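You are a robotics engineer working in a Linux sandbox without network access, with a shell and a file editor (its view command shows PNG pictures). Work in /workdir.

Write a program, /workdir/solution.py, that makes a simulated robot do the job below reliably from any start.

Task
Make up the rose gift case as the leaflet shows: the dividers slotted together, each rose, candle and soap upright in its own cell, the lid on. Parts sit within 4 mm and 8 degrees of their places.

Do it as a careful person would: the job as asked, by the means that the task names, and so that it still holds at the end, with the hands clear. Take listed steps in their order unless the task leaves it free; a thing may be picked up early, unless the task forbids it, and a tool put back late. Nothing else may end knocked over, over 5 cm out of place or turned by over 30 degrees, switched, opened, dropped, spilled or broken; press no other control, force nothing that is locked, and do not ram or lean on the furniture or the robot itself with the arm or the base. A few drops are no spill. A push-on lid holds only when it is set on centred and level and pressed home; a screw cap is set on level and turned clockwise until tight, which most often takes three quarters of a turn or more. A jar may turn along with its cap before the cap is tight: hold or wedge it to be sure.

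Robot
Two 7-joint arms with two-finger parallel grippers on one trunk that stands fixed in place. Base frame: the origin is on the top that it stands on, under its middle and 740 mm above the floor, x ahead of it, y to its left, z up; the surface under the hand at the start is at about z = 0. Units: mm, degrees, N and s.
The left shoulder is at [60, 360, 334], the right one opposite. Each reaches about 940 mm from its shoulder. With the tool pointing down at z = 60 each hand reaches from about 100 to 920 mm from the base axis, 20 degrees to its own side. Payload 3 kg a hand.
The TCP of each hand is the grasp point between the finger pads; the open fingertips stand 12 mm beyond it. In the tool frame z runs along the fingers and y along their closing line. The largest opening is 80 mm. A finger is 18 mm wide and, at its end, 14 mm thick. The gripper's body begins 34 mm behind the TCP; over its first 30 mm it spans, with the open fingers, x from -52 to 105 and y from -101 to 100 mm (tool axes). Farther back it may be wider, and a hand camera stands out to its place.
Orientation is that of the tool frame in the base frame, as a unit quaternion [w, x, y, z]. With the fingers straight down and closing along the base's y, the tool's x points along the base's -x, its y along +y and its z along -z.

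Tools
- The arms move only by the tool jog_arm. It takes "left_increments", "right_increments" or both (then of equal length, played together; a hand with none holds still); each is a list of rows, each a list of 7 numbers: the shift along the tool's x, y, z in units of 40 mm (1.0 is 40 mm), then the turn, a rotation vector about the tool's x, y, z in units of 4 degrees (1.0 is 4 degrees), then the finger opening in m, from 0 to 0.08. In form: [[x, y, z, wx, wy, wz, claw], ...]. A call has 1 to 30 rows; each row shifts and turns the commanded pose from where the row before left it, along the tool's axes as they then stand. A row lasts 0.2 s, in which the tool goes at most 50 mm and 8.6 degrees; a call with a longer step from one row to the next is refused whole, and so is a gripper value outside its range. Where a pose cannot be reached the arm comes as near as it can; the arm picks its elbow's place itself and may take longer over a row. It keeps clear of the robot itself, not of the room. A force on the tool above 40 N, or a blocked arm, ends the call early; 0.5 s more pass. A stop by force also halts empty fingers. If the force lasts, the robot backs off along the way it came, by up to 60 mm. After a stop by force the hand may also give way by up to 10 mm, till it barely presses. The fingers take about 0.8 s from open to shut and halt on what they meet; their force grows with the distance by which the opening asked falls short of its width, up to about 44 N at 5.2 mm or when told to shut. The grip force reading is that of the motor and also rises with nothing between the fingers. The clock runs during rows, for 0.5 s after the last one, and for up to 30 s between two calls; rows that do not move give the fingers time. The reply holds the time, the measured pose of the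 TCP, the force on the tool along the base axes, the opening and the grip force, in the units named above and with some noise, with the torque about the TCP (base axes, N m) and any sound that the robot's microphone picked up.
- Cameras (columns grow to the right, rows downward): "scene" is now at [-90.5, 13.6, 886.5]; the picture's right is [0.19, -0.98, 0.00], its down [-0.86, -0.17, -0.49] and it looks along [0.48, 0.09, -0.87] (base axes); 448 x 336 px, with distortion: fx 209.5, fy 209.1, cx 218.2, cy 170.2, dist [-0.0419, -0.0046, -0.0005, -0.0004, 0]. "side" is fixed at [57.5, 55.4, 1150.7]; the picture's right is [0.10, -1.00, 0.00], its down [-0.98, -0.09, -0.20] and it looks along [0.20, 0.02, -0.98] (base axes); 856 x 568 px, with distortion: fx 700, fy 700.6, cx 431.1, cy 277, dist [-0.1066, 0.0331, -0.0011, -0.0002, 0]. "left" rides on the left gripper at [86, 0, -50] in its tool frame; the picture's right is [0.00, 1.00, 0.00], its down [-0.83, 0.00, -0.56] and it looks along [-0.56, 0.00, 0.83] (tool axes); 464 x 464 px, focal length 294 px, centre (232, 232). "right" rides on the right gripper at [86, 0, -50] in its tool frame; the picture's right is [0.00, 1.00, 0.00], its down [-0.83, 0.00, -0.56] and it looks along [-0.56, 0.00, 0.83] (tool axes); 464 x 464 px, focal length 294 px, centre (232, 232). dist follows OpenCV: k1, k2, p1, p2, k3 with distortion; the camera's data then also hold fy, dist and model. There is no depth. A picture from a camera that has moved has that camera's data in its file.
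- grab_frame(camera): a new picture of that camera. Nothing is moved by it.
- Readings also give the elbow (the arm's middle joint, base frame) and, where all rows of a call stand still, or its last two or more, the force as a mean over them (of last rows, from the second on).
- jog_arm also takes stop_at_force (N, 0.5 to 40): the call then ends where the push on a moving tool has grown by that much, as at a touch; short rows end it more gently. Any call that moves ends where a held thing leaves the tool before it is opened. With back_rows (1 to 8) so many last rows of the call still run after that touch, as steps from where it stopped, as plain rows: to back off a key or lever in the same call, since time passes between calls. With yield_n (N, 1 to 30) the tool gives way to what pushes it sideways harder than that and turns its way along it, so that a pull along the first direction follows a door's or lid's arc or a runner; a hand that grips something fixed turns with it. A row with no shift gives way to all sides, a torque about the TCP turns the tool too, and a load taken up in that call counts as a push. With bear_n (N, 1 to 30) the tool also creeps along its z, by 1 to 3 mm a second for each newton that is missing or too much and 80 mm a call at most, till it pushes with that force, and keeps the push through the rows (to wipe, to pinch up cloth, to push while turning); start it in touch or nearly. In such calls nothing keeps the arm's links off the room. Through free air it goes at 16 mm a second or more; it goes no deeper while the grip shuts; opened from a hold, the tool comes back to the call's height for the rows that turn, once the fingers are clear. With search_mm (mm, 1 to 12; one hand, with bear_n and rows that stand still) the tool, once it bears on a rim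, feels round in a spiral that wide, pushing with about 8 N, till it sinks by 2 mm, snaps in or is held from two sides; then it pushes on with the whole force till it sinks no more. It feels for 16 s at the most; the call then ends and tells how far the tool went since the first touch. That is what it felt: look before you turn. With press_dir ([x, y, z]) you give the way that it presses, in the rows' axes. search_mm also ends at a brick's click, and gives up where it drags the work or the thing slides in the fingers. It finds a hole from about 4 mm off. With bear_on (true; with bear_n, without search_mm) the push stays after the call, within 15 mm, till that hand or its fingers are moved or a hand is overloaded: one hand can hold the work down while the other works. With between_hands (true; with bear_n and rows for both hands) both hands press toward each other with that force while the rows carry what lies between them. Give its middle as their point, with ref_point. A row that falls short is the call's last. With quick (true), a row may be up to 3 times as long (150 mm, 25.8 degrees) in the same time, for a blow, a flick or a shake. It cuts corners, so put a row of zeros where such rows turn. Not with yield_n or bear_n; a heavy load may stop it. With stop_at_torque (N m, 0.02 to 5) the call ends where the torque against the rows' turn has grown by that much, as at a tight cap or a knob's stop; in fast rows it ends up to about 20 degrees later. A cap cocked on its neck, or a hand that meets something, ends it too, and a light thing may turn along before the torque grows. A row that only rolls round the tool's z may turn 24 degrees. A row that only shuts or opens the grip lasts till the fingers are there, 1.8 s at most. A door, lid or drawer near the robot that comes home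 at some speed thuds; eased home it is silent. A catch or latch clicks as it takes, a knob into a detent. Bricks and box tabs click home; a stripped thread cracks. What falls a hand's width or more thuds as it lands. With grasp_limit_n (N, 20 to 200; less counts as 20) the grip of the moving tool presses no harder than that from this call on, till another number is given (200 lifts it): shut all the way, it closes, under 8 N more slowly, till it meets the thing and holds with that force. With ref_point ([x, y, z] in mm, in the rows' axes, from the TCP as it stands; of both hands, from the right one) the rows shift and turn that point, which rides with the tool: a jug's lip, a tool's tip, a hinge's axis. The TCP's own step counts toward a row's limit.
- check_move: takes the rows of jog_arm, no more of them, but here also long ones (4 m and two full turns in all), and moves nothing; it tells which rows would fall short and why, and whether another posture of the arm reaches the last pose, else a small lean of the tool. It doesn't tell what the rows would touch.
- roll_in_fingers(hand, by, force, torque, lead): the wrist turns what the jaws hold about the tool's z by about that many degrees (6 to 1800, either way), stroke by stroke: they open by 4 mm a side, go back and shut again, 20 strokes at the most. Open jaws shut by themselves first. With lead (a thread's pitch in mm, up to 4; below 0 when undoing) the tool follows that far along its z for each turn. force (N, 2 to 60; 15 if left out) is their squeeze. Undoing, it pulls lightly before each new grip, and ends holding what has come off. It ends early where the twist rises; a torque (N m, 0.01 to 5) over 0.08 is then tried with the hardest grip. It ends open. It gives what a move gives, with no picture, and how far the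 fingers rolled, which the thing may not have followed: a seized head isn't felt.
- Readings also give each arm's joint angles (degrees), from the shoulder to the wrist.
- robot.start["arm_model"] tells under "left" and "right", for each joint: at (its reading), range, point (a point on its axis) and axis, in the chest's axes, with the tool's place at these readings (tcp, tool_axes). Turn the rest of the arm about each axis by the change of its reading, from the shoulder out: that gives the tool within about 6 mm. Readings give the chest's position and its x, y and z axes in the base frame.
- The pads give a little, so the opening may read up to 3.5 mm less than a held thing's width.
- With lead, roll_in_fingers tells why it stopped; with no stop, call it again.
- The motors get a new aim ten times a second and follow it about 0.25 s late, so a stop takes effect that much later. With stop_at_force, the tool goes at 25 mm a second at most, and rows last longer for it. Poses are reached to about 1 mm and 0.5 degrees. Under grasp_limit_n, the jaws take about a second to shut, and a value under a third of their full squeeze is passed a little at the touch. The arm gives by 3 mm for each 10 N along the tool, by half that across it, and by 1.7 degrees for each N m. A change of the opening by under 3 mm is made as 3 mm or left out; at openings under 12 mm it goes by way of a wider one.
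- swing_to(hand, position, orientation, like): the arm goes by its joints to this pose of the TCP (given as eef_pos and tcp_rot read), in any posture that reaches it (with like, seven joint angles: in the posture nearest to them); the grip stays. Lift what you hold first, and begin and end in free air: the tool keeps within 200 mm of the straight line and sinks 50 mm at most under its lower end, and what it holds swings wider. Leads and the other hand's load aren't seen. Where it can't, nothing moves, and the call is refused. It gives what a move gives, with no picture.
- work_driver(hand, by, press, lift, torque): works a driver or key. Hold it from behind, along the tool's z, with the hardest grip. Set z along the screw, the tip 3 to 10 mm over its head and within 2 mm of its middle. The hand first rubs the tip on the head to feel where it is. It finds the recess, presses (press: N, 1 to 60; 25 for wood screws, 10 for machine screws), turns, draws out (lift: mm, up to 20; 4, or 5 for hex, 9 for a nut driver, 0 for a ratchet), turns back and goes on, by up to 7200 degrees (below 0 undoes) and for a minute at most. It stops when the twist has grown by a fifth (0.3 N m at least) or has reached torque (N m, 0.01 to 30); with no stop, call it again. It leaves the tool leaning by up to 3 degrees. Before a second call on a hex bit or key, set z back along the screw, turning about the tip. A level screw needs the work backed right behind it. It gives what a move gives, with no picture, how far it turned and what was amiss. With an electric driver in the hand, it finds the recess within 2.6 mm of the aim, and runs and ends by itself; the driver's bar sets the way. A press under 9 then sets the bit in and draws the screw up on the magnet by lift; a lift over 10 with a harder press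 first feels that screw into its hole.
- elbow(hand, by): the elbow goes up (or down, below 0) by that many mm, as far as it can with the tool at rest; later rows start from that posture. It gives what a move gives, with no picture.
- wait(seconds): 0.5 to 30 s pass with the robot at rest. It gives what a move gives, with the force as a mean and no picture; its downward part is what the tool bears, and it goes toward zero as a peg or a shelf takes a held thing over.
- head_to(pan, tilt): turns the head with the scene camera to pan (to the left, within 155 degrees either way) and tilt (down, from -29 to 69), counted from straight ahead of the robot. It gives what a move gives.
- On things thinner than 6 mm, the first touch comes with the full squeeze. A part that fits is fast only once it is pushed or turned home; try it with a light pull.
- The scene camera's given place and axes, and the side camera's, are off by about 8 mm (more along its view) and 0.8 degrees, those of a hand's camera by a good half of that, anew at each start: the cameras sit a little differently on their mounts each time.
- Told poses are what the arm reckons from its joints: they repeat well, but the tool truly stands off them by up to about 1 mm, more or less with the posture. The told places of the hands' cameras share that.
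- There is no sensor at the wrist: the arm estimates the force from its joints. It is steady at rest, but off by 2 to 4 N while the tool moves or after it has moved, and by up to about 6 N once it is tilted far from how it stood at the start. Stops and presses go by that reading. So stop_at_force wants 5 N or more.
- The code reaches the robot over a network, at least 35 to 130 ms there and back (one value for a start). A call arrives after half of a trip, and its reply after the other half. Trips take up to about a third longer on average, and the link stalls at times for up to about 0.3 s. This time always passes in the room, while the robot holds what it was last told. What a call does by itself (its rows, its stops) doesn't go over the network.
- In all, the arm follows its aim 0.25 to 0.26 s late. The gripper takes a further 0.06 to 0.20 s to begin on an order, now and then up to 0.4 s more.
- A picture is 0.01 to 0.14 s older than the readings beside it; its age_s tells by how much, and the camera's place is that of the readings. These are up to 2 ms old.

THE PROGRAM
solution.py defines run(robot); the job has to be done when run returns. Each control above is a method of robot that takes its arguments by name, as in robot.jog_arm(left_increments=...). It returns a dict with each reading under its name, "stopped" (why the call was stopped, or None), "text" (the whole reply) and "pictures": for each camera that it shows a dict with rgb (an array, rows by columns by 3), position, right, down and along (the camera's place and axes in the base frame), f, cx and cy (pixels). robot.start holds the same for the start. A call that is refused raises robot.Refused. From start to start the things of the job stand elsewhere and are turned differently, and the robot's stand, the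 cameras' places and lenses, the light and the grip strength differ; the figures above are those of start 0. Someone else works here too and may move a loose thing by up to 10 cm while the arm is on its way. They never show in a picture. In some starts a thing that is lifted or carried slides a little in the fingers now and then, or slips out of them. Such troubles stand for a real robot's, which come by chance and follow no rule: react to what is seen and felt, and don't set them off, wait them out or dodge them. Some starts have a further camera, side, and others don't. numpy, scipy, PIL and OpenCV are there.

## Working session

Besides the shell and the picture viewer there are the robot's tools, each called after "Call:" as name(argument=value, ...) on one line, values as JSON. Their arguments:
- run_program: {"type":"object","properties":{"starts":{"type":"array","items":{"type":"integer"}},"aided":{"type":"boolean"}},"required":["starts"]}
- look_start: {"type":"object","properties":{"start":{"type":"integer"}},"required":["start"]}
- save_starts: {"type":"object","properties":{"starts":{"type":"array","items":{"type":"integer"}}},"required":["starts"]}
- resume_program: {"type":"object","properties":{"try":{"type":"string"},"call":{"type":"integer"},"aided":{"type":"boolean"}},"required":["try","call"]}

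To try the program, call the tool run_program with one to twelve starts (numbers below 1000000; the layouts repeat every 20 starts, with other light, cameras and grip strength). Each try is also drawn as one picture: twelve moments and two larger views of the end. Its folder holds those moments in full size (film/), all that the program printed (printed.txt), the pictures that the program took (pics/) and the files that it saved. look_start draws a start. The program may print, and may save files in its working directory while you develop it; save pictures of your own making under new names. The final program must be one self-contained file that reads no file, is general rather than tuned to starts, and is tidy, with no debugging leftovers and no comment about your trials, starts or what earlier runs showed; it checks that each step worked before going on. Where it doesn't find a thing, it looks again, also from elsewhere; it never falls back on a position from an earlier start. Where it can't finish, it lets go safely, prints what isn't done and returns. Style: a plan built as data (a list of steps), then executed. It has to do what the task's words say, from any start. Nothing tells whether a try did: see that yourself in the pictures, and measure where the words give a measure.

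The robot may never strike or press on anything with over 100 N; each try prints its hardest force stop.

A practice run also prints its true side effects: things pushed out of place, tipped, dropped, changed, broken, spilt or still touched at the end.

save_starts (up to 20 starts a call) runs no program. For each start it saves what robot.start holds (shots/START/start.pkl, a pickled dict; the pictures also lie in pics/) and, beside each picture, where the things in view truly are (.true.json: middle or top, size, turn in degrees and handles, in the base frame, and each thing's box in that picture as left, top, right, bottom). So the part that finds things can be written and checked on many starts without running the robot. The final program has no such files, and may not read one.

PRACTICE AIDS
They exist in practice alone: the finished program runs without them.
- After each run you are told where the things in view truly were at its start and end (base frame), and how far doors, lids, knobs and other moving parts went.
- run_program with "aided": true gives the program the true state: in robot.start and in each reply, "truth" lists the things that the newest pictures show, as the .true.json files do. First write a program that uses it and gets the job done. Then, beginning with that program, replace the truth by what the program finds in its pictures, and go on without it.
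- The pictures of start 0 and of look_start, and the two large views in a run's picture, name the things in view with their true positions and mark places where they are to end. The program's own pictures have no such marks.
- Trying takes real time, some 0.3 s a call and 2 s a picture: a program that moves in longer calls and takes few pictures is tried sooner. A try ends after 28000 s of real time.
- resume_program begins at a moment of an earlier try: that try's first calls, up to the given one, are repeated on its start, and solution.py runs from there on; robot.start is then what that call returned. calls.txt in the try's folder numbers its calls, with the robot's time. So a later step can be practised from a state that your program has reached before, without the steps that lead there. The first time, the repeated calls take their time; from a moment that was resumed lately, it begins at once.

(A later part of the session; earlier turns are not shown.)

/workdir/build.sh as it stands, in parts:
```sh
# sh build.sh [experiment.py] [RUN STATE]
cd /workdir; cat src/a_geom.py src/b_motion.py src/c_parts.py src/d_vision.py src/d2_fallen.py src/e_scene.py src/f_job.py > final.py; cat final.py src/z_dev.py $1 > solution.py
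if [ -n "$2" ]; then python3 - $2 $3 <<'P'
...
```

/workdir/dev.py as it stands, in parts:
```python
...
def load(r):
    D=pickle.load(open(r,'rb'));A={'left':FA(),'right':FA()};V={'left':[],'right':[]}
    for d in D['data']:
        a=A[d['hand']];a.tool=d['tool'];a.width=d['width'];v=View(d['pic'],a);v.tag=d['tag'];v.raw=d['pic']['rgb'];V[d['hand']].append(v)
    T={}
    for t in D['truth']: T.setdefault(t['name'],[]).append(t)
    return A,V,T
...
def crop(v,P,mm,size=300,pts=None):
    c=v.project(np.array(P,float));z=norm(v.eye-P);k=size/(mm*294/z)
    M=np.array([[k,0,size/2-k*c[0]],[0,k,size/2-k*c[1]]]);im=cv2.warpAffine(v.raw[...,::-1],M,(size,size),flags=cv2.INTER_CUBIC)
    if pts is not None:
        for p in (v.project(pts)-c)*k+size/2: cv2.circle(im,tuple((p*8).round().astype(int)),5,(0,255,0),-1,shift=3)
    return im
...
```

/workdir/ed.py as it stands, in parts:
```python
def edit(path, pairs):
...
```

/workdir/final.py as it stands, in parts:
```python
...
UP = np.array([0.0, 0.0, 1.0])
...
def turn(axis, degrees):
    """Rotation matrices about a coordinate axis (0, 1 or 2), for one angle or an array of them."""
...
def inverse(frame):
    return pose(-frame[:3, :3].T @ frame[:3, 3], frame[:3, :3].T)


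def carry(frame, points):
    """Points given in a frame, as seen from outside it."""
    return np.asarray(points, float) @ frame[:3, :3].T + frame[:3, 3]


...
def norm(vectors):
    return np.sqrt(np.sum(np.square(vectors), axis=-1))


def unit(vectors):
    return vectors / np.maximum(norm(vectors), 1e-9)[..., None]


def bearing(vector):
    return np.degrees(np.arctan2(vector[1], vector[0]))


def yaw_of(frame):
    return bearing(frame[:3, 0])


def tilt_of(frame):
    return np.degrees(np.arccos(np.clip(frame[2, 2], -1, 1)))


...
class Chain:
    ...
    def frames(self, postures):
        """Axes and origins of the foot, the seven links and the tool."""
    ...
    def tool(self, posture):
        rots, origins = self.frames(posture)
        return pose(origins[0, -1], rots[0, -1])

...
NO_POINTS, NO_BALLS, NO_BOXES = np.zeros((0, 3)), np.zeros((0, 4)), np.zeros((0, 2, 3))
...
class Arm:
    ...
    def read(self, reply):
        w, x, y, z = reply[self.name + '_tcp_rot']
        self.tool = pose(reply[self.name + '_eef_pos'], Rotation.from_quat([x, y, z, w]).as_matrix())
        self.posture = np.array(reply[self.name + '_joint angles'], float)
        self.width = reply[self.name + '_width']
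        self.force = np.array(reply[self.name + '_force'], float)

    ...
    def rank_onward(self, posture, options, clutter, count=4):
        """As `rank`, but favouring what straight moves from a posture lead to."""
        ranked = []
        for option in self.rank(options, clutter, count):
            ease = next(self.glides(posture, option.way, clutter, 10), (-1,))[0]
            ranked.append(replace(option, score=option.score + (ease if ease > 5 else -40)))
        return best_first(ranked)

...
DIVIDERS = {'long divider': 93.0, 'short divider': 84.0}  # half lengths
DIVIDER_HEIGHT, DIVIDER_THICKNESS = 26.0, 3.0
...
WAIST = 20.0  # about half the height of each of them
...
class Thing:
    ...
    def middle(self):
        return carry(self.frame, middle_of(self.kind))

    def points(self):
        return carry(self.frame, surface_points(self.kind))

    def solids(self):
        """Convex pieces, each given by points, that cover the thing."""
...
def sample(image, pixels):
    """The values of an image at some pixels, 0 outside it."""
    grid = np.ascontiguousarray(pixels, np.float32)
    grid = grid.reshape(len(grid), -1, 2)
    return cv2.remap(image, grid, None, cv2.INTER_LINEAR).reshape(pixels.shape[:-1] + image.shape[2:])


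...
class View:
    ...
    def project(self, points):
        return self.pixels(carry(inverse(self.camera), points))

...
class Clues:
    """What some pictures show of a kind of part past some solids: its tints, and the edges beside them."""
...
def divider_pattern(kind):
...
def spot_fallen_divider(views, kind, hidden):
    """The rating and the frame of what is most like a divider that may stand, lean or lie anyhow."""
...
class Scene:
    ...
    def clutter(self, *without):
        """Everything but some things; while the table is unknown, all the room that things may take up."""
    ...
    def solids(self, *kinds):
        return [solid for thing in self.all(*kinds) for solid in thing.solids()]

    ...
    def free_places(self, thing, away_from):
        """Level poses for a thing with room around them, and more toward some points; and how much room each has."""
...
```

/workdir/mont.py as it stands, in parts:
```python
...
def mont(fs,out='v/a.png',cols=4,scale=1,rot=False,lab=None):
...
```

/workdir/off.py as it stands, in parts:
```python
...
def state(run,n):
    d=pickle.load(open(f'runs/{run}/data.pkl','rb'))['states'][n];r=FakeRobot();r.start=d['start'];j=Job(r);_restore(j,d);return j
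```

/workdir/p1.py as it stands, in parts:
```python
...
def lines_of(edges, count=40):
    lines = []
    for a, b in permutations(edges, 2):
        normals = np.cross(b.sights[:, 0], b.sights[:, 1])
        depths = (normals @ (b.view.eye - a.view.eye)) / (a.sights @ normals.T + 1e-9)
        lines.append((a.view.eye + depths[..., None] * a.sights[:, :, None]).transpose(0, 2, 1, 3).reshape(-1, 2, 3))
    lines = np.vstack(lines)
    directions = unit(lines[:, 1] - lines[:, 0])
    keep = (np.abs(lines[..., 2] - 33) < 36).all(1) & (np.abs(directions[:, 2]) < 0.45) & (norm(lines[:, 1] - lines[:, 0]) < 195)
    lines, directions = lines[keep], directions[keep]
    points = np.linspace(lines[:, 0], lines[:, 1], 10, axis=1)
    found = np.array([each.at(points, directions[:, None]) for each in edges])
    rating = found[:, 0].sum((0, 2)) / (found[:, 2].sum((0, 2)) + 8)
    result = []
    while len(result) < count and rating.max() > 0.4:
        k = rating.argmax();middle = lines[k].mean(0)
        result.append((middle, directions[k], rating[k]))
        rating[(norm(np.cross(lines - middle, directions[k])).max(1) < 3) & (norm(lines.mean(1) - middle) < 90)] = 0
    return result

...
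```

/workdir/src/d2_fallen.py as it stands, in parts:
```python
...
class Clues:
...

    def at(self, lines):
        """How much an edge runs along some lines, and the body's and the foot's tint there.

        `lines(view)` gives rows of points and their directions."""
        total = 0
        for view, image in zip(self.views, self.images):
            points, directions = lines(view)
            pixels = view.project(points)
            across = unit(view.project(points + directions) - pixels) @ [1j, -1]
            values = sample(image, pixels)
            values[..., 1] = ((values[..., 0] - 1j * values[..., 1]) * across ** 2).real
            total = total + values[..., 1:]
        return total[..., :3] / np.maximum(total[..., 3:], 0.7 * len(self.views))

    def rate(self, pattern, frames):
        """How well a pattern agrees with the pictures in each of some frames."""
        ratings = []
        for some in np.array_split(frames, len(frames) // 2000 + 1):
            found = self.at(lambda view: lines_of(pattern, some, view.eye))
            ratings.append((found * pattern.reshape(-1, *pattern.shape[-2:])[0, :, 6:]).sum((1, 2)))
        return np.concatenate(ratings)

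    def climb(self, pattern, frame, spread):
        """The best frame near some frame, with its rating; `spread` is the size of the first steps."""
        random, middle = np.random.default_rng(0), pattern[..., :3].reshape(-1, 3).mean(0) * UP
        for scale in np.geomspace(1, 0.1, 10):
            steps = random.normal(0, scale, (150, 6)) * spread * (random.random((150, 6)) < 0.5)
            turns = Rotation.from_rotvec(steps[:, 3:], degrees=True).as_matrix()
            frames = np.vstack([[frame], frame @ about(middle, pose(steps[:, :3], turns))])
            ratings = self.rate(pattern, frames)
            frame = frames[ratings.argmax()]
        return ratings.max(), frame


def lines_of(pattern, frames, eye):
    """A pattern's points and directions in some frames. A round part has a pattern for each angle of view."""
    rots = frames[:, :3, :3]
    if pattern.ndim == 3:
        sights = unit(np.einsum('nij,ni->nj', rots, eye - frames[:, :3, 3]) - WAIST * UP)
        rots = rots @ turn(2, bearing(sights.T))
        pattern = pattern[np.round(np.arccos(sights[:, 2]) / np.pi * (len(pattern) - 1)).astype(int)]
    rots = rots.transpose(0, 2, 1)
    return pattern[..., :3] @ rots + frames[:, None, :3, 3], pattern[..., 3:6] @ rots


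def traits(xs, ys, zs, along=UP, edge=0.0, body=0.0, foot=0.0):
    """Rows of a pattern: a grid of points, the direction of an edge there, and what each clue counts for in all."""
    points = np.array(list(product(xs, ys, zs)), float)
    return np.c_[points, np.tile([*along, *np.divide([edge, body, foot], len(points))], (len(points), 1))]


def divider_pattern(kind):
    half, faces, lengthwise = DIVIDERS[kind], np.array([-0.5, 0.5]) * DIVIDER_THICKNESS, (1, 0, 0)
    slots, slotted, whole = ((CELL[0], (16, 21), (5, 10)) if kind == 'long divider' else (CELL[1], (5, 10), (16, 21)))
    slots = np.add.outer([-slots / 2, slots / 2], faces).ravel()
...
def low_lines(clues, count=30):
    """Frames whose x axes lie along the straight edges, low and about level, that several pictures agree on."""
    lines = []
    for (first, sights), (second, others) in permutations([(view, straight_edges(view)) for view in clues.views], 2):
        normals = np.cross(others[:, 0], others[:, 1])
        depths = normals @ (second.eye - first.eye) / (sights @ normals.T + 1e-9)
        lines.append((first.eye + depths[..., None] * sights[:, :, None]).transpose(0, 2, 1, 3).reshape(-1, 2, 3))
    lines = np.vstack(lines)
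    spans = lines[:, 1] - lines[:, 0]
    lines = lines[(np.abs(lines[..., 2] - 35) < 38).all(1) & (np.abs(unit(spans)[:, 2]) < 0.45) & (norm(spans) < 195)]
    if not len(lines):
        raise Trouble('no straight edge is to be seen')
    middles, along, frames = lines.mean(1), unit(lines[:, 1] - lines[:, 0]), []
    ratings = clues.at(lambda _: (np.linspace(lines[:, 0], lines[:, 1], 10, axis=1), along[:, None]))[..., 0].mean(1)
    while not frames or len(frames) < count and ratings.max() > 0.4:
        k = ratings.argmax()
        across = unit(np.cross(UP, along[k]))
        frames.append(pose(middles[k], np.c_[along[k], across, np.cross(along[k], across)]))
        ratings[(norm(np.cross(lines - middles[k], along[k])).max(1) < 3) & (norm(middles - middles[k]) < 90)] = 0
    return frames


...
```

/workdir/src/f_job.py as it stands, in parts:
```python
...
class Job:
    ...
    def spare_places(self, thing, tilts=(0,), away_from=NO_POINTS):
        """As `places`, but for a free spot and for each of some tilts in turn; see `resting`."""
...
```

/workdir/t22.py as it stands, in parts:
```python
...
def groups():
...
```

```bash
cd /workdir && cat dev.py off.py t22.py x/drop.py x/a.py ed.py
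```

```text
import pickle,glob,time,sys
for f in("a_geom","b_motion","c_parts","d_vision","d2_fallen","e_scene"): exec(open(f'src/{f}.py').read())
from mont import mont
np.set_printoptions(linewidth=200,suppress=True,precision=2)
def LOG(*a): pass
class FA:
    def __init__(s): s.lens=np.zeros(6);s.cast=np.zeros(2)
def load(r):
    D=pickle.load(open(r,'rb'));A={'left':FA(),'right':FA()};V={'left':[],'right':[]}
    for d in D['data']:
        a=A[d['hand']];a.tool=d['tool'];a.width=d['width'];v=View(d['pic'],a);v.tag=d['tag'];v.raw=d['pic']['rgb'];V[d['hand']].append(v)
    T={}
    for t in D['truth']: T.setdefault(t['name'],[]).append(t)
    return A,V,T
def tagged(V,*t): return [v for v in V if v.tag in t]
RUNS=sorted(glob.glob('runs/00[56]*/data.pkl'))
def dots(im,v,P,c=(0,255,0),k=1):
    for p in (v.project(P)+.5)*k-.5:
        if abs(p).max()<3000: cv2.circle(im,tuple((p*8).round().astype(int)),4,c,-1,shift=3)
def bgr(v,k=1): return cv2.resize(v.raw[...,::-1],None,fx=k,fy=k,interpolation=cv2.INTER_CUBIC)
def loadcal(r):
    cal=pickle.load(open('v/cal.pkl','rb'));A,V,T=load(r)
    for h in A:
        A[h].cast,A[h].lens,c=cal[r,h]
        for v in V[h]: v.refresh()
    return A,V,T,c
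def crop(v,P,mm,size=300,pts=None):
    c=v.project(np.array(P,float));z=norm(v.eye-P);k=size/(mm*294/z)
    M=np.array([[k,0,size/2-k*c[0]],[0,k,size/2-k*c[1]]]);im=cv2.warpAffine(v.raw[...,::-1],M,(size,size),flags=cv2.INTER_CUBIC)
    if pts is not None:
        for p in (v.project(pts)-c)*k+size/2: cv2.circle(im,tuple((p*8).round().astype(int)),5,(0,255,0),-1,shift=3)
    return im
PAL=np.array([(90,160,210),(60,70,110),(160,255,255),(255,255,255),(200,150,130),(255,60,170),(0,0,255),(0,160,0),(0,140,255)],'u1')
def labcrop(v,P,mm,size=300,pts=None):
    raw=v.raw;v.raw=PAL[v.labels][...,::-1].copy();v.raw[v.free<.5]//=2;im=crop(v,P,mm,size,pts);v.raw=raw;return im
def rep(run):
    D=pickle.load(open(glob.glob(f'runs/{run}/data.pkl')[0],'rb'))
    class L(list):
        def __getitem__(s,k):
            if isinstance(k,slice): return [s[i] for i in range(*k.indices(len(s)))]
            d=list.__getitem__(s,k)
            if 'v' not in d:
                a=FA();a.tool=d['tool'];a.width=d['width'];a.name=d['hand']
                last=[e for e in D['data'] if e['hand']==d['hand']][-1];a.lens=last['lens'];a.cast=last['cast']
                p=dict(d['pic']);p['rgb']=cv2.imdecode(p['rgb'],1);v=View(p,a);v.raw=p['rgb'];v.tag=d['tag'];v.truth=d['truth'] or [];v.things=[Thing(*t) for t in d['things']];v.held=d['held'];v.n=k;d['v']=v
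            return d['v']
    return L(D['data'])
def solids(v,*k): return [t.points() for t in v.things if t.kind in k]
exec(open('dev.py').read());exec(open('src/f_job.py').read())
def SNAP(*a): pass
_z=open('src/z_dev.py').read();exec(_z[_z.index('_ARM ='):_z.index('def MARK')])
class FakeRobot:
    class Refused(Exception): pass
def state(run,n):
    d=pickle.load(open(f'runs/{run}/data.pkl','rb'))['states'][n];r=FakeRobot();r.start=d['start'];j=Job(r);_restore(j,d);return j
exec(open('dev.py').read())
def groups():
    for run in sorted(glob.glob('runs/01[6-9]_*')):
        A=rep(run[5:]);ks=[k for k in range(len(A)) if 'look_for_divider' in list.__getitem__(A,k)['tag']];g=[]
        for k in ks:
            if g and g[-1][-1]==k-1 and len(g[-1])<6: g[-1].append(k)
            else: g.append([k])
        for x in g:
            V=[A[k] for k in x];n=lambda kind:sum(t.kind==kind for t in V[0].things)
            yield run[5:],x[0],V,'long divider' if n('long divider')<2 else 'short divider'
if __name__=='__main__':
  ims=[]
  for run,k,V,kind in groups():
    if (run,k) not in [('016_start3',g) for g in range(0,100)]+[('016_start7',g) for g in range(20,27)]: continue
    r,f=spot_fallen_divider(V,kind,solids(V[0],*DIVIDERS,'leaflet'));th=Thing(kind,f)
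    T=[t for v in V[-1:] for t in v.truth if t['name']==kind];t=min(T,key=lambda t:norm(t['centre']-th.middle()))
    print(run,k,kind,round(r,2),th.middle().round(),t['centre'],round(tilt_of(f)),t['tilt'] if 'tilt' in t else 0)
    if tilt_of(f)<30 or tilt_of(f)>150: ims+=[crop(v,t['centre'],230,310) for v in V]
  mont(ims,cols=6)

_INJ = dict(f=None)
_jog = Arm.jog
def jog(self, rows, **o):
    f = _INJ['f']
    if f is not None and _INJ.get('on') and len(rows) > 3 and f < 1:
        n = int(f * len(rows)); wide = min(80, self.width + 10); _INJ['f'] = None
        rows = rows[:n] + [r[:6] + [wide / 1000] for r in rows[n:n + 3]] + [[0.] * 6 + [wide / 1000]] * 2
        _jog(self, rows); self.aim = self.tool; self.grip(0); LOG('INJECTED at', self.tool[:3, 3], f)
        raise Lost('injected drop')
    return _jog(self, rows, **o)
Arm.jog = jog
_carry = Job.carry_to
def carry_to(self, options):
    if _INJ['f'] is None or _INJ['f'] > 0:
        _INJ['on'] = True
        try: o = _carry(self, options)
        finally: _INJ['on'] = False
    if _INJ['f'] is not None:
        _INJ['f'] = None; a = self.arm
        a.move(shifted(a.aim, _INJ.get('off', np.zeros(3))) @ pose(rot=turn(1, _INJ.get('tip', 0))))
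        a.grip(a.width + 10); a.grip(0); LOG('INJECTED at hover', _INJ.get('off'))
        raise Lost('injected drop')
    return o
Job.carry_to = carry_to
def _rng(robot): return np.random.default_rng(int(abs(robot.start['left_eef_pos'][0] * 10 + robot.start['right_eef_pos'][1] * 1000)))
_set_in = Job.set_in; _SEEN = set(); _P = {}
def set_in(self, step):
    rng = _INJ.setdefault('rng', _rng(self.robot))
    if step not in _SEEN and rng.random() < _P.get(step.kind, 0):
        _INJ['f'] = rng.uniform(*_P.get('f', (-0.25, 1.15))); _INJ['off'] = rng.normal(0, 4, 3) * (1, 1, 0)
    _SEEN.add(step)
    return _set_in(self, step)
Job.set_in = set_in

_P.update(dict.fromkeys(DIVIDERS, 1.0))
TRIES_A_STEP = 9
Job.to_do = lambda self: [s for s in PLAN[:4] if s not in self.done]
def edit(path, pairs):
    s=open(path).read()
    for a,b in pairs:
        if isinstance(a,tuple):
            assert s.count(a[0])==1,(path,a[0],s.count(a[0]))
            i=s.index(a[0]);j=s.index(a[1],i) if a[1] else len(s);s=s[:i]+b+s[j:]
        else:
            assert s.count(a)==1,(path,a,s.count(a))
            s=s.replace(a,b)
    open(path,'w').write(s)
```

```bash
cd /workdir && cat > t23.py <<'E'
exec(open('off.py').read())
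j=state('016_start7',8);s=j.scene;a=j.arm
print(s.room,a.tool[:3,3],a.posture,j.hold)
for t in s.things: print(t.kind,t.middle().round(),t.fallen)
fr,rooms=s.free_places(j.held,NO_POINTS);print(len(fr));print(np.c_[fr[:,:3,3],[yaw_of(f) for f in fr],rooms])
pl=j.spare_places(j.held,(0,));o=pl(a,j.hold);print(len(o))
cl=s.clutter()
r=a.rank_onward(a.posture,o,cl,count=6);print([(x.score,x.way[1][:3,3]) for x in r])
im=np.dstack([s.mat,s.wood,0*s.mat]);
for t in s.things:
    for p in t.points():
        i,k=((p[:2]-(90,-800))/5).astype(int)
        if 0<=i<im.shape[0]: im[i,k]=(1,1,1)
cv2.imwrite('v/a.png',cv2.resize((im*255).astype('u1')[::-1,::-1],None,fx=3,fy=3,interpolation=0))
E
python3 t23.py
```

```text
[[-400. -755.    0.]
 [ 690.  770. 2000.]] [369.3  19.  123.9] [  8.7  18.3  39.4 133.4  -6.   41.2  46. ] [[ 0.98  0.    0.21 19.29]
 [ 0.   -1.    0.    0.13]
 [ 0.21 -0.   -0.98 23.5 ]
 [ 0.    0.    0.    1.  ]]
case [390.  -7.   0.] False
leaflet [522.   8.   0.] False
lid [387. 253.   6.] False
holder [248. 246.   8.] False
holder [208. 243.   8.] False
holder [ 518. -499.    0.] False
holder [ 516. -598.    0.] False
holder [ 415. -573.    0.] False
holder [ 344. -566.    0.] False
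short divider [ 264. -278.   21.] False
short divider [ 224. -278.   21.] False
red rose [ 311. -347.   28.] False
red rose [ 396. -269.   28.] False
red rose [ 399. -204.   28.] False
soap [ 470. -283.   28.] False
soap [ 486. -177.   28.] False
white rose [ 466. -345.   30.] False
candle [ 311. -258.   28.] False
candle [ 318. -170.   28.] False
red rose [ 387. -390.   29.] False
holder [ 292. -591.    0.] False
179
[[ 290.    575.      0.     91.47  129.82]
 [ 290.    600.      0.     91.47  130.  ]
 [ 315.    600.      0.     91.47  130.  ]
 [ 365.    600.      0.     91.47  130.  ]
 [ 390.    600.      0.     91.47  130.  ]
 [ 415.    500.      0.     91.47  109.95]
 [ 415.    525.      0.     91.47  119.47]
 [ 415.    550.      0.     91.47  125.93]
 [ 415.    575.      0.     91.47  129.38]
 [ 415.    600.      0.     91.47  130.  ]
 [ 440.    500.      0.     91.47  109.35]
 [ 440.    525.      0.     91.47  119.04]
 [ 440.    550.      0.     91.47  125.68]
 [ 440.    575.      0.     91.47  129.27]
 [ 440.    600.      0.     91.47  130.  ]
 [ 465.    525.      0.     91.47  118.65]
 [ 465.    550.      0.     91.47  125.44]
 [ 465.    575.      0.     91.47  129.18]
 [ 465.    600.      0.     91.47  130.  ]
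 [ 490.    525.      0.     91.47  119.17]
 [ 490.    550.      0.     91.47  125.71]
 [ 490.    575.      0.     91.47  129.28]
 [ 515.    500.      0.     91.47  113.48]
 [ 515.    525.      0.     91.47  121.47]
 [ 515.    550.      0.     91.47  126.95]
 [ 515.    575.      0.     91.47  129.68]
 [ 290.    575.      0.    136.47  130.  ]
 [ 290.    600.      0.    136.47  130.  ]
 [ 315.    575.      0.    136.47  130.  ]
 [ 315.    600.      0.    136.47  130.  ]
 [ 340.    575.      0.    136.47  130.  ]
 [ 340.    600.      0.    136.47  130.  ]
 [ 365.    550.      0.    136.47  129.44]
 [ 365.    575.      0.    136.47  130.  ]
 [ 365.    600.      0.    136.47  130.  ]
 [ 390.    525.      0.    136.47  125.34]
 [ 390.    550.      0.    136.47  129.34]
 [ 390.    575.      0.    136.47  130.  ]
 [ 390.    600.      0.    136.47  130.  ]
 [ 415.    500.      0.    136.47  116.76]
 [ 415.    525.      0.    136.47  125.13]
 [ 415.    550.      0.    136.47  129.28]
 [ 415.    575.      0.    136.47  130.  ]
 [ 415.    600.      0.    136.47  130.  ]
 [ 440.    500.      0.    136.47  117.28]
 [ 440.    525.      0.    136.47  125.62]
 [ 440.    550.      0.    136.47  129.44]
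 [ 440.    575.      0.    136.47  130.  ]
 [ 440.    600.      0.    136.47  130.  ]
 [ 465.    475.      0.    136.47  107.73]
 [ 465.    500.      0.    136.47  119.59]
 [ 465.    525.      0.    136.47  127.17]
 [ 465.    550.      0.    136.47  129.82]
 [ 465.    575.      0.    136.47  130.  ]
 [ 465.    600.      0.    136.47  130.  ]
 [ 490.    450.      0.    136.47   99.14]
 [ 490.    475.      0.    136.47  113.21]
 [ 490.    500.      0.    136.47  123.77]
 [ 490.    525.      0.    136.47  128.98]
 [ 490.    550.      0.    136.47  130.  ]
 [ 490.    575.      0.    136.47  130.  ]
 [ 490.    600.      0.    136.47  130.  ]
 [ 515.    425.      0.    136.47   93.68]
 [ 515.    450.      0.    136.47  108.61]
 [ 515.    475.      0.    136.47  120.92]
 [ 515.    500.      0.    136.47  127.98]
 [ 515.    525.      0.    136.47  129.97]
 [ 515.    550.      0.    136.47  130.  ]
 [ 515.    575.      0.    136.47  130.  ]
 [ 515.    600.      0.    136.47  130.  ]
 [ 290.    525.      0.   -178.53  129.31]
 [ 290.    550.      0.   -178.53  129.98]
 [ 290.    575.      0.   -178.53  130.  ]
 [ 290.    600.      0.   -178.53  130.  ]
 [ 290.    625.      0.   -178.53  130.  ]
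 [ 290.    650.      0.   -178.53  130.  ]
 [ 290.    675.      0.   -178.53  130.  ]
 [ 315.    525.      0.   -178.53  129.97]
 [ 315.    550.      0.   -178.53  130.  ]
 [ 315.    575.      0.   -178.53  130.  ]
 [ 315.    600.      0.   -178.53  130.  ]
 [ 315.    625.      0.   -178.53  130.  ]
 [ 315.    650.      0.   -178.53  130.  ]
 [ 315.    675.      0.   -178.53  130.  ]
 [ 340.    525.      0.   -178.53  130.  ]
 [ 340.    550.      0.   -178.53  130.  ]
 [ 340.    575.      0.   -178.53  130.  ]
 [ 340.    600.      0.   -178.53  130.  ]
 [ 340.    625.      0.   -178.53  130.  ]
 [ 340.    650.      0.   -178.53  130.  ]
 [ 340.    675.      0.   -178.53  130.  ]
 [ 365.    525.      0.   -178.53  130.  ]
 [ 365.    550.      0.   -178.53  130.  ]
 [ 365.    575.      0.   -178.53  130.  ]
 [ 365.    600.      0.   -178.53  130.  ]
 [ 365.    625.      0.   -178.53  130.  ]
 [ 365.    650.      0.   -178.53  130.  ]
 [ 365.    675.      0.   -178.53  130.  ]
 [ 390.    525.      0.   -178.53  130.  ]
 [ 390.    550.      0.   -178.53  130.  ]
 [ 390.    575.      0.   -178.53  130.  ]
 [ 390.    600.      0.   -178.53  130.  ]
 [ 390.    625.      0.   -178.53  130.  ]
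 [ 390.    650.      0.   -178.53  130.  ]
 [ 390.    675.      0.   -178.53  130.  ]
 [ 415.    550.      0.   -178.53  130.  ]
 [ 415.    575.      0.   -178.53  130.  ]
 [ 415.    600.      0.   -178.53  130.  ]
 [ 415.    625.      0.   -178.53  130.  ]
 [ 415.    650.      0.   -178.53  130.  ]
 [ 440.    450.      0.   -178.53   93.97]
 [ 440.    525.      0.   -178.53  130.  ]
 [ 440.    550.      0.   -178.53  130.  ]
 [ 440.    575.      0.   -178.53  130.  ]
 [ 440.    600.      0.   -178.53  130.  ]
 [ 440.    625.      0.   -178.53  130.  ]
 [ 440.    650.      0.   -178.53  130.  ]
 [ 465.    450.      0.   -178.53   96.76]
 [ 465.    525.      0.   -178.53  130.  ]
 [ 465.    550.      0.   -178.53  130.  ]
 [ 465.    575.      0.   -178.53  130.  ]
 [ 465.    600.      0.   -178.53  130.  ]
 [ 465.    625.      0.   -178.53  130.  ]
 [ 465.    650.      0.   -178.53  130.  ]
 [ 490.    450.      0.   -178.53  100.79]
 [ 490.    475.      0.   -178.53  119.71]
 [ 490.    500.      0.   -178.53  129.21]
 [ 490.    525.      0.   -178.53  130.  ]
 [ 490.    550.      0.   -178.53  130.  ]
 [ 490.    575.      0.   -178.53  130.  ]
 [ 490.    600.      0.   -178.53  130.  ]
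 [ 490.    625.      0.   -178.53  130.  ]
 [ 490.    650.      0.   -178.53  130.  ]
 [ 515.    450.      0.   -178.53  105.13]
 [ 515.    475.      0.   -178.53  121.14]
 [ 515.    500.      0.   -178.53  129.29]
 [ 515.    525.      0.   -178.53  130.  ]
 [ 515.    550.      0.   -178.53  130.  ]
 [ 515.    575.      0.   -178.53  130.  ]
 [ 515.    600.      0.   -178.53  130.  ]
 [ 515.    625.      0.   -178.53  130.  ]
 [ 515.    650.      0.   -178.53  130.  ]
 [ 290.    525.      0.   -133.53  126.51]
 [ 290.    550.      0.   -133.53  128.79]
 [ 290.    575.      0.   -133.53  129.9 ]
 [ 290.    600.      0.   -133.53  130.  ]
 [ 315.    550.      0.   -133.53  129.81]
 [ 315.    575.      0.   -133.53  130.  ]
 [ 315.    600.      0.   -133.53  130.  ]
 [ 340.    575.      0.   -133.53  130.  ]
 [ 340.    600.      0.   -133.53  130.  ]
 [ 365.    575.      0.   -133.53  130.  ]
 [ 365.    600.      0.   -133.53  130.  ]
 [ 390.    600.      0.   -133.53  130.  ]
 [ 415.    475.      0.   -133.53  104.99]
 [ 415.    600.      0.   -133.53  130.  ]
 [ 440.    475.      0.   -133.53  104.2 ]
 [ 440.    500.      0.   -133.53  116.99]
 [ 440.    525.      0.   -133.53  125.38]
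 [ 440.    575.      0.   -133.53  130.  ]
 [ 440.    600.      0.   -133.53  130.  ]
 [ 465.    475.      0.   -133.53  103.49]
 [ 465.    500.      0.   -133.53  116.43]
 [ 465.    525.      0.   -133.53  125.05]
 [ 465.    550.      0.   -133.53  129.28]
 [ 465.    575.      0.   -133.53  130.  ]
 [ 465.    600.      0.   -133.53  130.  ]
 [ 490.    475.      0.   -133.53  103.24]
 [ 490.    500.      0.   -133.53  115.95]
 [ 490.    525.      0.   -133.53  124.7 ]
 [ 490.    550.      0.   -133.53  129.16]
 [ 490.    575.      0.   -133.53  130.  ]
 [ 490.    600.      0.   -133.53  130.  ]
 [ 515.   -400.      0.   -133.53   61.46]
 [ 515.    500.      0.   -133.53  115.95]
 [ 515.    525.      0.   -133.53  124.45]
 [ 515.    550.      0.   -133.53  129.04]
 [ 515.    575.      0.   -133.53  130.  ]
 [ 515.    600.      0.   -133.53  130.  ]]
30
[]
```

View /workdir/v/a.png

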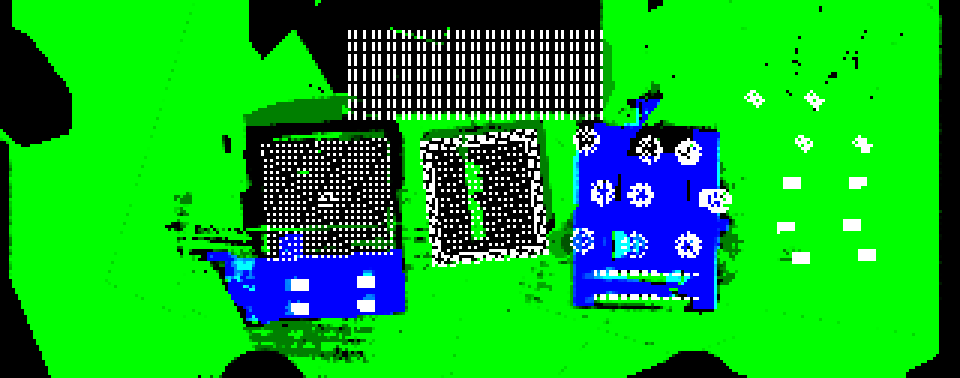

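```bash
cd /workdir && cp -r src src_016 && cat > t24.py <<'E'
import sys
exec(open('t22.py').read().split("if __name__")[0])
G=list(groups())
part=int(sys.argv[1]) if len(sys.argv)>1 else None
for i,(run,k,V,kind) in enumerate(G):
    if part is not None and i%2!=part: continue
    t0=time.time();out=[]
    for W in (V[:4],V):
        try: r,f=spot_fallen_divider(W,kind,solids(V[0],*DIVIDERS,'leaflet'))
        except Trouble: out.append('none');continue
        th=Thing(kind,f)
        T=[t for v in V for t in v.truth if t['name']==kind];t=min(T,key=lambda t:norm(t['centre']-th.middle()))
        out.append(f"{r:.2f} {th.middle().round()} tilt {tilt_of(f):.0f} err {norm(t['centre']-th.middle()):.1f}")
    print(run,k,len(V),kind[:5],' | '.join(out),f'{time.time()-t0:.0f}s',flush=True)
E
(python3 t24.py 0 > v/o0.txt &  python3 t24.py 1 > v/o1.txt; wait); sort -k1,1 -k2,2n v/o0.txt v/o1.txt
```

```text
016_start3 19 6 long  0.62 [213. 222.  57.] tilt 24 err 27.9 | 0.55 [206. 216.  31.] tilt 8 err 2.3 18s
016_start3 36 6 long  0.84 [338. -41.  33.] tilt 88 err 1.4 | 0.82 [338. -41.  33.] tilt 89 err 1.5 19s
016_start3 53 6 short 0.61 [295. -24.  43.] tilt 179 err 1.3 | 0.62 [296. -24.  43.] tilt 2 err 1.0 18s
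016_start3 69 6 short 0.61 [324. -90.  43.] tilt 179 err 1.1 | 0.47 [289. 107.   4.] tilt 46 err 139.3 18s
016_start3 83 6 short 0.81 [ 330. -103.   35.] tilt 90 err 1.7 | 0.77 [ 330. -103.   35.] tilt 91 err 1.6 19s
016_start7 19 6 long  0.58 [395. 151.  25.] tilt 1 err 131.3 | 0.58 [387.  20.  17.] tilt 3 err 1.8 19s
016_start7 39 6 long  0.51 [295. 256.  48.] tilt 177 err 254.8 | 0.43 [294. 253.  49.] tilt 172 err 252.9 19s
016_start7 58 4 long  0.42 [ 734. -663.    5.] tilt 135 err 229.0 | 0.42 [ 734. -663.    5.] tilt 135 err 229.0 11s
016_start7 77 6 long  0.41 [ 407. -411.   11.] tilt 145 err 162.9 | 0.39 [ 405. -404.   -1.] tilt 138 err 171.0 12s
016_start7 92 4 long  0.47 [ 725. -674.   -2.] tilt 104 err 327.1 | 0.47 [ 725. -674.   -2.] tilt 104 err 327.1 7s
016_start7 109 6 long  0.47 [ 315. -408.   14.] tilt 36 err 161.3 | 0.43 [ 278. -408.   15.] tilt 38 err 171.7 12s
016_start7 128 6 long  0.40 [ 319. -410.   17.] tilt 34 err 183.5 | 0.41 [ 316. -408.   16.] tilt 34 err 184.5 13s
```

```bash
cd /workdir && cat > t25.py <<'E'
exec(open('t22.py').read().split("if __name__")[0])
ims=[]
for run,k,V,kind in groups():
    if (run,k) in [('016_start3',19),('016_start3',53),('016_start3',69),('016_start7',19)]:
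        c={19:(206,216,31),53:(296,-24,43),69:(324,-90,43)}[k] if run[-1]=='3' else (387,20,17)
        ims+=[crop(v,c,230,300) for v in V]
mont(ims,cols=6)
E
python3 t25.py
```

```text
(no output)
```

View /workdir/v/a.png

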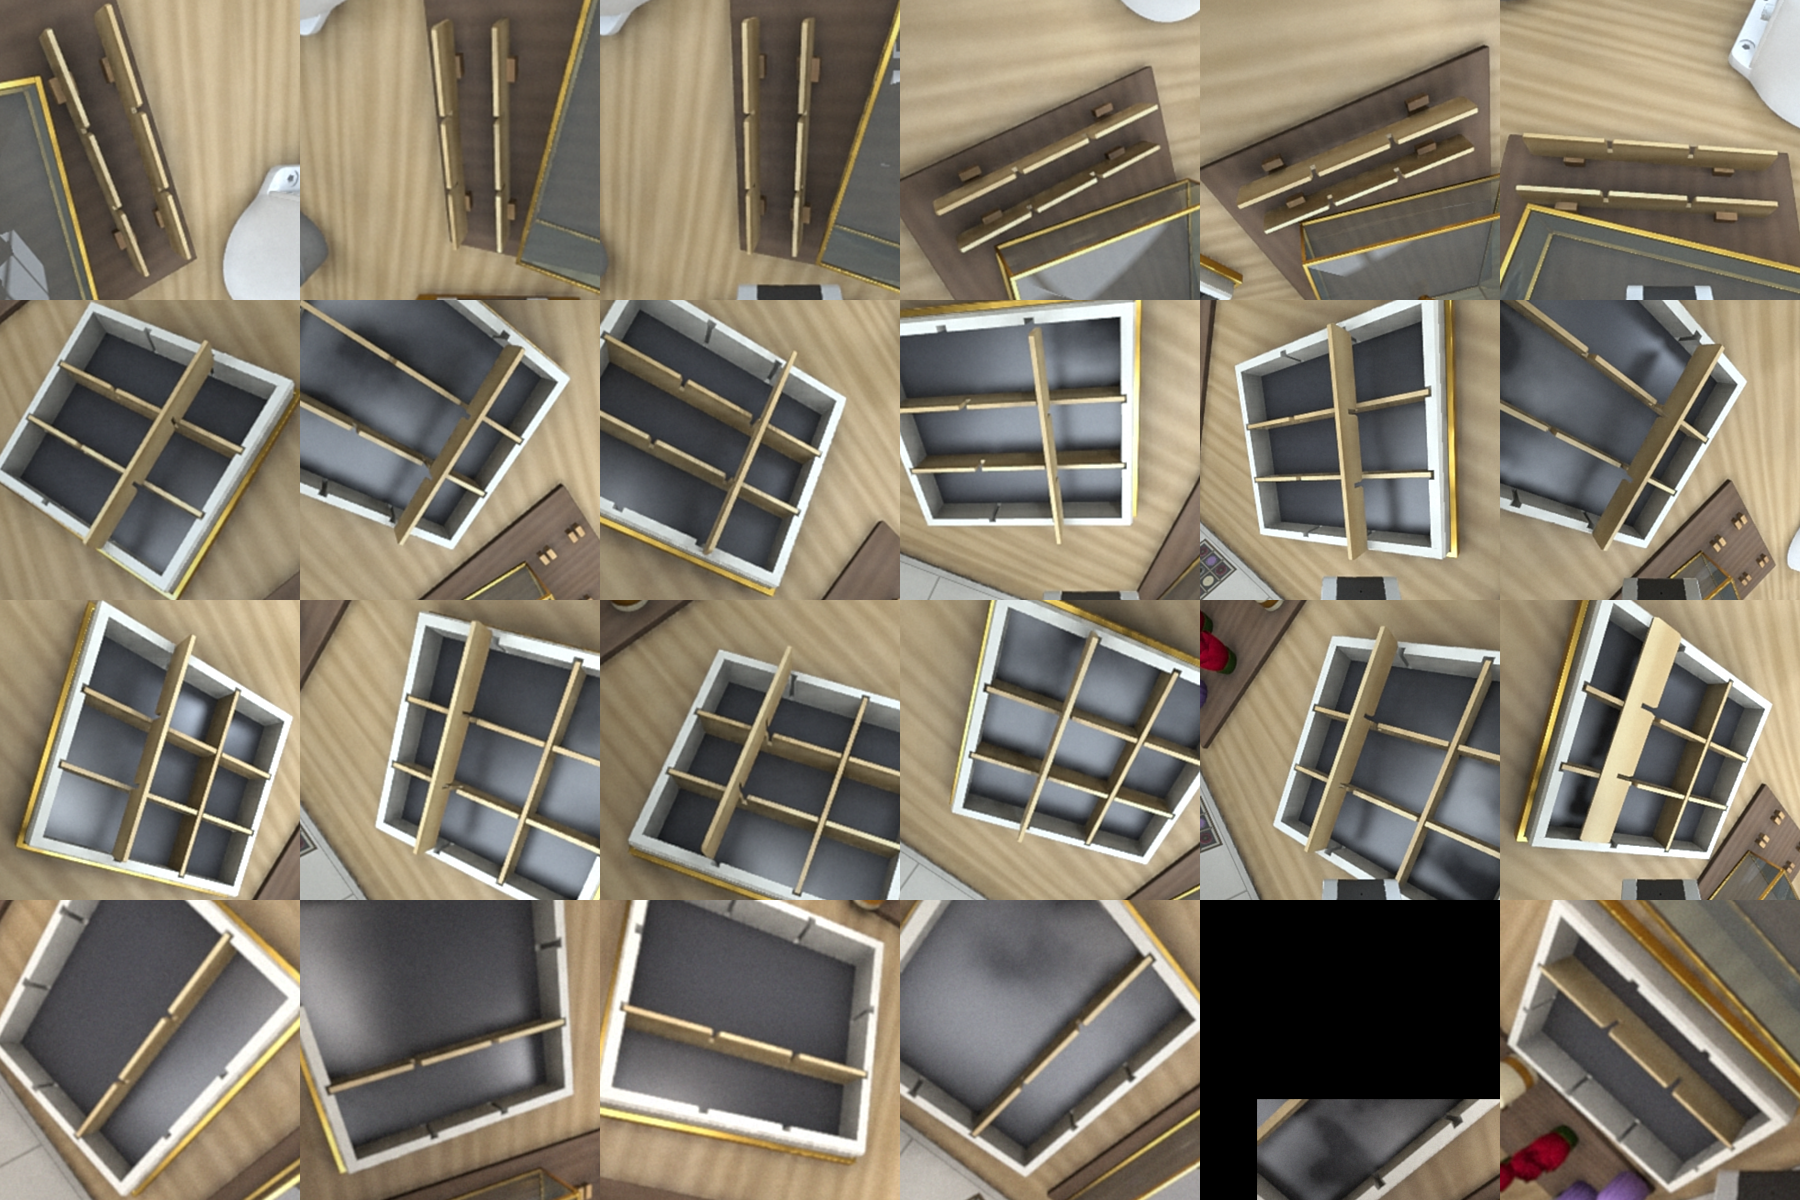

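```bash
cd /workdir && cat > e.py <<'E'
exec(open('ed.py').read())
edit('src/d2_fallen.py',[
(('    def at(self, lines):','    def climb('),'''    def at(self, lines):
        """How much an edge runs along some lines, and the body's and the foot's tint there.

        `lines(view)` gives rows of points, their directions, and how well that view ought to show them."""
        total = due = 0
        for view, image in zip(self.views, self.images):
            points, directions, weights = lines(view)
            pixels = view.project(points)
            across = unit(view.project(points + directions) - pixels) @ [1j, -1]
            values = sample(image, pixels)
            values[..., 1] = ((values[..., 0] - 1j * values[..., 1]) * across ** 2).real
            total, due = total + weights * values[..., 1:], due + weights
        return total[..., :3] / np.maximum(total[..., 3:], 0.7 * np.maximum(due, 1))

    def rate(self, pattern, frames):
        """How well a pattern agrees with the pictures in each of some frames."""
        ratings = []
        for some in np.array_split(frames, len(frames) // 2000 + 1):
            found = self.at(lambda view: lines_of(pattern, some, view.eye))
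            ratings.append((found * pattern.reshape(-1, *pattern.shape[-2:])[0, :, 6:]).sum((1, 2)))
        return np.concatenate(ratings)

'''),
(('def lines_of(','def traits('),'''def lines_of(pattern, frames, eye):
    """A pattern's points and directions in some frames, and how well an eye sees each of them.

    A round part has a pattern for each angle of view. Of a divider, what faces away or is seen edge on is hidden."""
    rots = frames[:, :3, :3]
    eyes = np.einsum('nij,ni->nj', rots, eye - frames[:, :3, 3])
    if pattern.ndim == 3:
        sights, weights = unit(eyes - WAIST * UP), 1
        rots = rots @ turn(2, bearing(sights.T))
        pattern = pattern[np.round(np.arccos(sights[:, 2]) / np.pi * (len(pattern) - 1)).astype(int)]
    else:
        sights = unit(eyes - DIVIDER_HEIGHT / 2 * UP)[:, None, 1:]
        sides = np.sign(pattern[:, 1:3] - (0, DIVIDER_HEIGHT / 2))
        cosines = np.where(sides[:, 0] == 0, np.abs(sights[..., 0]), (sights * sides).max(-1))
        weights = np.float32(np.clip(4 * cosines - 0.5, 0, 1))[..., None]
    rots = rots.transpose(0, 2, 1)
    return pattern[..., :3] @ rots + frames[:, None, :3, 3], pattern[..., 3:6] @ rots, weights


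'''),
("""    ratings = clues.at(lambda _: (np.linspace(lines[:, 0], lines[:, 1], 10, axis=1), along[:, None]))[..., 0].mean(1)
""","""    points = np.linspace(lines[:, 0], lines[:, 1], 10, axis=1)
    ratings = clues.at(lambda _: (points, along[:, None], 1))[..., 0].mean(1)
"""),
])
E
python3 e.py; (python3 t24.py 0 > v/o0.txt &  python3 t24.py 1 > v/o1.txt; wait); sort -k1,1 -k2,2n v/o0.txt v/o1.txt
```

```text
016_start3 19 6 long  0.50 [268. 255.  59.] tilt 100 err 54.8 | 0.55 [208. 216.  30.] tilt 1 err 1.3 22s
016_start3 36 6 long  0.91 [338. -41.  33.] tilt 86 err 1.0 | 0.88 [338. -41.  33.] tilt 87 err 1.1 20s
016_start3 53 6 short 0.67 [296. -24.  43.] tilt 1 err 1.1 | 0.71 [296. -24.  43.] tilt 1 err 1.0 22s
016_start3 69 6 short 0.63 [324. -89.  43.] tilt 2 err 1.2 | 0.56 [324. -89.  44.] tilt 2 err 0.5 19s
016_start3 83 6 short 0.84 [ 330. -103.   34.] tilt 91 err 1.1 | 0.81 [ 330. -103.   34.] tilt 90 err 1.1 23s
016_start7 19 6 long  0.59 [387.  20.  17.] tilt 1 err 1.5 | 0.64 [387.  20.  17.] tilt 1 err 1.2 20s
016_start7 39 6 long  0.47 [287. 217.  55.] tilt 107 err 223.7 | 0.45 [283. 220.  58.] tilt 70 err 228.6 19s
016_start7 58 4 long  0.34 [ 489. -415.   16.] tilt 159 err 185.9 | 0.34 [ 489. -415.   16.] tilt 159 err 185.9 14s
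016_start7 77 6 long  0.37 [ 407. -414.   13.] tilt 155 err 160.2 | 0.37 [ 407. -411.   16.] tilt 26 err 163.0 15s
016_start7 92 4 long  0.40 [ 729. -672.    6.] tilt 127 err 329.8 | 0.40 [ 729. -672.    6.] tilt 127 err 329.8 7s
016_start7 109 6 long  0.35 [ 274. -414.    4.] tilt 122 err 168.6 | 0.38 [ 278. -407.   15.] tilt 26 err 172.3 17s
016_start7 128 6 long  0.38 [ 277. -401.    8.] tilt 158 err 191.0 | 0.37 [ 277. -407.   13.] tilt 21 err 184.8 18s
```

```bash
cd /workdir && cat > t25.py <<'E'
exec(open('t22.py').read().split("if __name__")[0])
try: C=pickle.load(open('v/fr.pkl','rb'))
except: C={}
for run,k,V,kind in groups():
    hid=solids(V[0],*DIVIDERS,'leaflet')
    if (run,k) not in C:
        if run[-1]=='7' and k>60: continue
        C[run,k]=spot_fallen_divider(V,kind,hid)[1];pickle.dump(C,open('v/fr.pkl','wb'))
    f=C[run,k];cl=Clues(V,kind,hid);p=divider_pattern(kind)
    x=cl.at(lambda v:lines_of(p,f[None],v.eye))[0]
    e=x[:40,0].reshape(10,4).mean(0)
    print(run,k,round(tilt_of(f)),'long',e,'beyond',x[40:48,0].mean().round(2),'ends',x[48:54,0].reshape(2,3).mean(1),'slots',x[54:62,0].mean().round(2),x[62:70,0].mean().round(2),'plain',x[70:,0].mean().round(2),x[70:,1].mean().round(2))
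    for v in V:
        c1=Clues([v],kind,hid);y=c1.at(lambda v:lines_of(p,f[None],v.eye))[0]
        if k in(19,69): print('     ',y[:40,0].reshape(10,4).mean(0),unit(carry(inverse(f),v.eye)))
E
python3 t25.py
```

```text
016_start3 19 1 long [0.77 0.72 0.57 0.74] beyond 0.0 ends [0.14 0.52] slots 0.12 -0.22 plain 0.55 1.0
      [0.   0.67 0.61 0.6 ] [0.22 0.34 0.92]
      [0.   0.7  0.5  0.81] [-0.47  0.34  0.82]
      [0.   0.68 0.48 0.89] [-0.39  0.26  0.88]
      [0.82 0.74 0.   0.68] [ 0.25 -0.31  0.92]
      [0.72 0.67 0.   0.73] [ 0.   -0.47  0.88]
      [0.   0.85 0.59 0.72] [0.02 0.47 0.88]
016_start3 36 87 long [0.82 0.52 0.92 0.7 ] beyond -0.39 ends [0.55 0.64] slots 0.94 -0.11 plain 0.14 0.83
016_start3 53 1 long [0.55 0.85 0.69 0.89] beyond -0.16 ends [0.45 0.64] slots 0.25 -0.14 plain 0.22 1.0
016_start3 69 2 long [0.68 0.71 0.65 0.67] beyond -0.2 ends [0.34 0.3 ] slots 0.11 -0.03 plain 0.31 0.77
      [0.64 0.88 0.   0.79] [ 0.23 -0.32  0.92]
      [0.   0.68 0.66 0.76] [-0.13  0.49  0.86]
      [0.   0.69 0.46 0.72] [0.44 0.27 0.86]
      [0.   0.81 0.   0.5 ] [-0.38 -0.08  0.92]
      [0.   0.73 0.64 0.87] [0.01 0.52 0.85]
      [ 0.71  0.    0.   -0.03] [ 0.02 -0.52  0.86]
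016_start3 83 90 long [0.78 0.82 0.71 0.78] beyond -0.29 ends [0.9  0.64] slots 0.34 -0.03 plain 0.05 0.86
016_start7 19 1 long [0.83 0.54 0.73 0.62] beyond -0.63 ends [0.   0.23] slots 0.45 -0.13 plain 0.56 0.99
      [0.82 0.7  0.   0.35] [ 0.3  -0.35  0.89]
      [0.   0.37 0.2  0.77] [-0.33  0.18  0.93]
      [0.79 0.66 0.   0.43] [-0.27 -0.39  0.88]
      [0.   0.29 0.53 0.86] [0.26 0.23 0.94]
      [0.   0.1  0.   0.08] [-0.07 -0.08  0.99]
      [0.87 0.64 0.   0.68] [-0.1  -0.79  0.61]
016_start7 39 70 long [0.79 0.74 0.26 0.78] beyond -0.01 ends [0.13 0.08] slots 0.01 -0.09 plain -0.06 0.23
016_start7 58 159 long [0.09 0.41 0.05 0.33] beyond -0.21 ends [0.07 0.45] slots 0.17 0.04 plain -0.0 0.97
```

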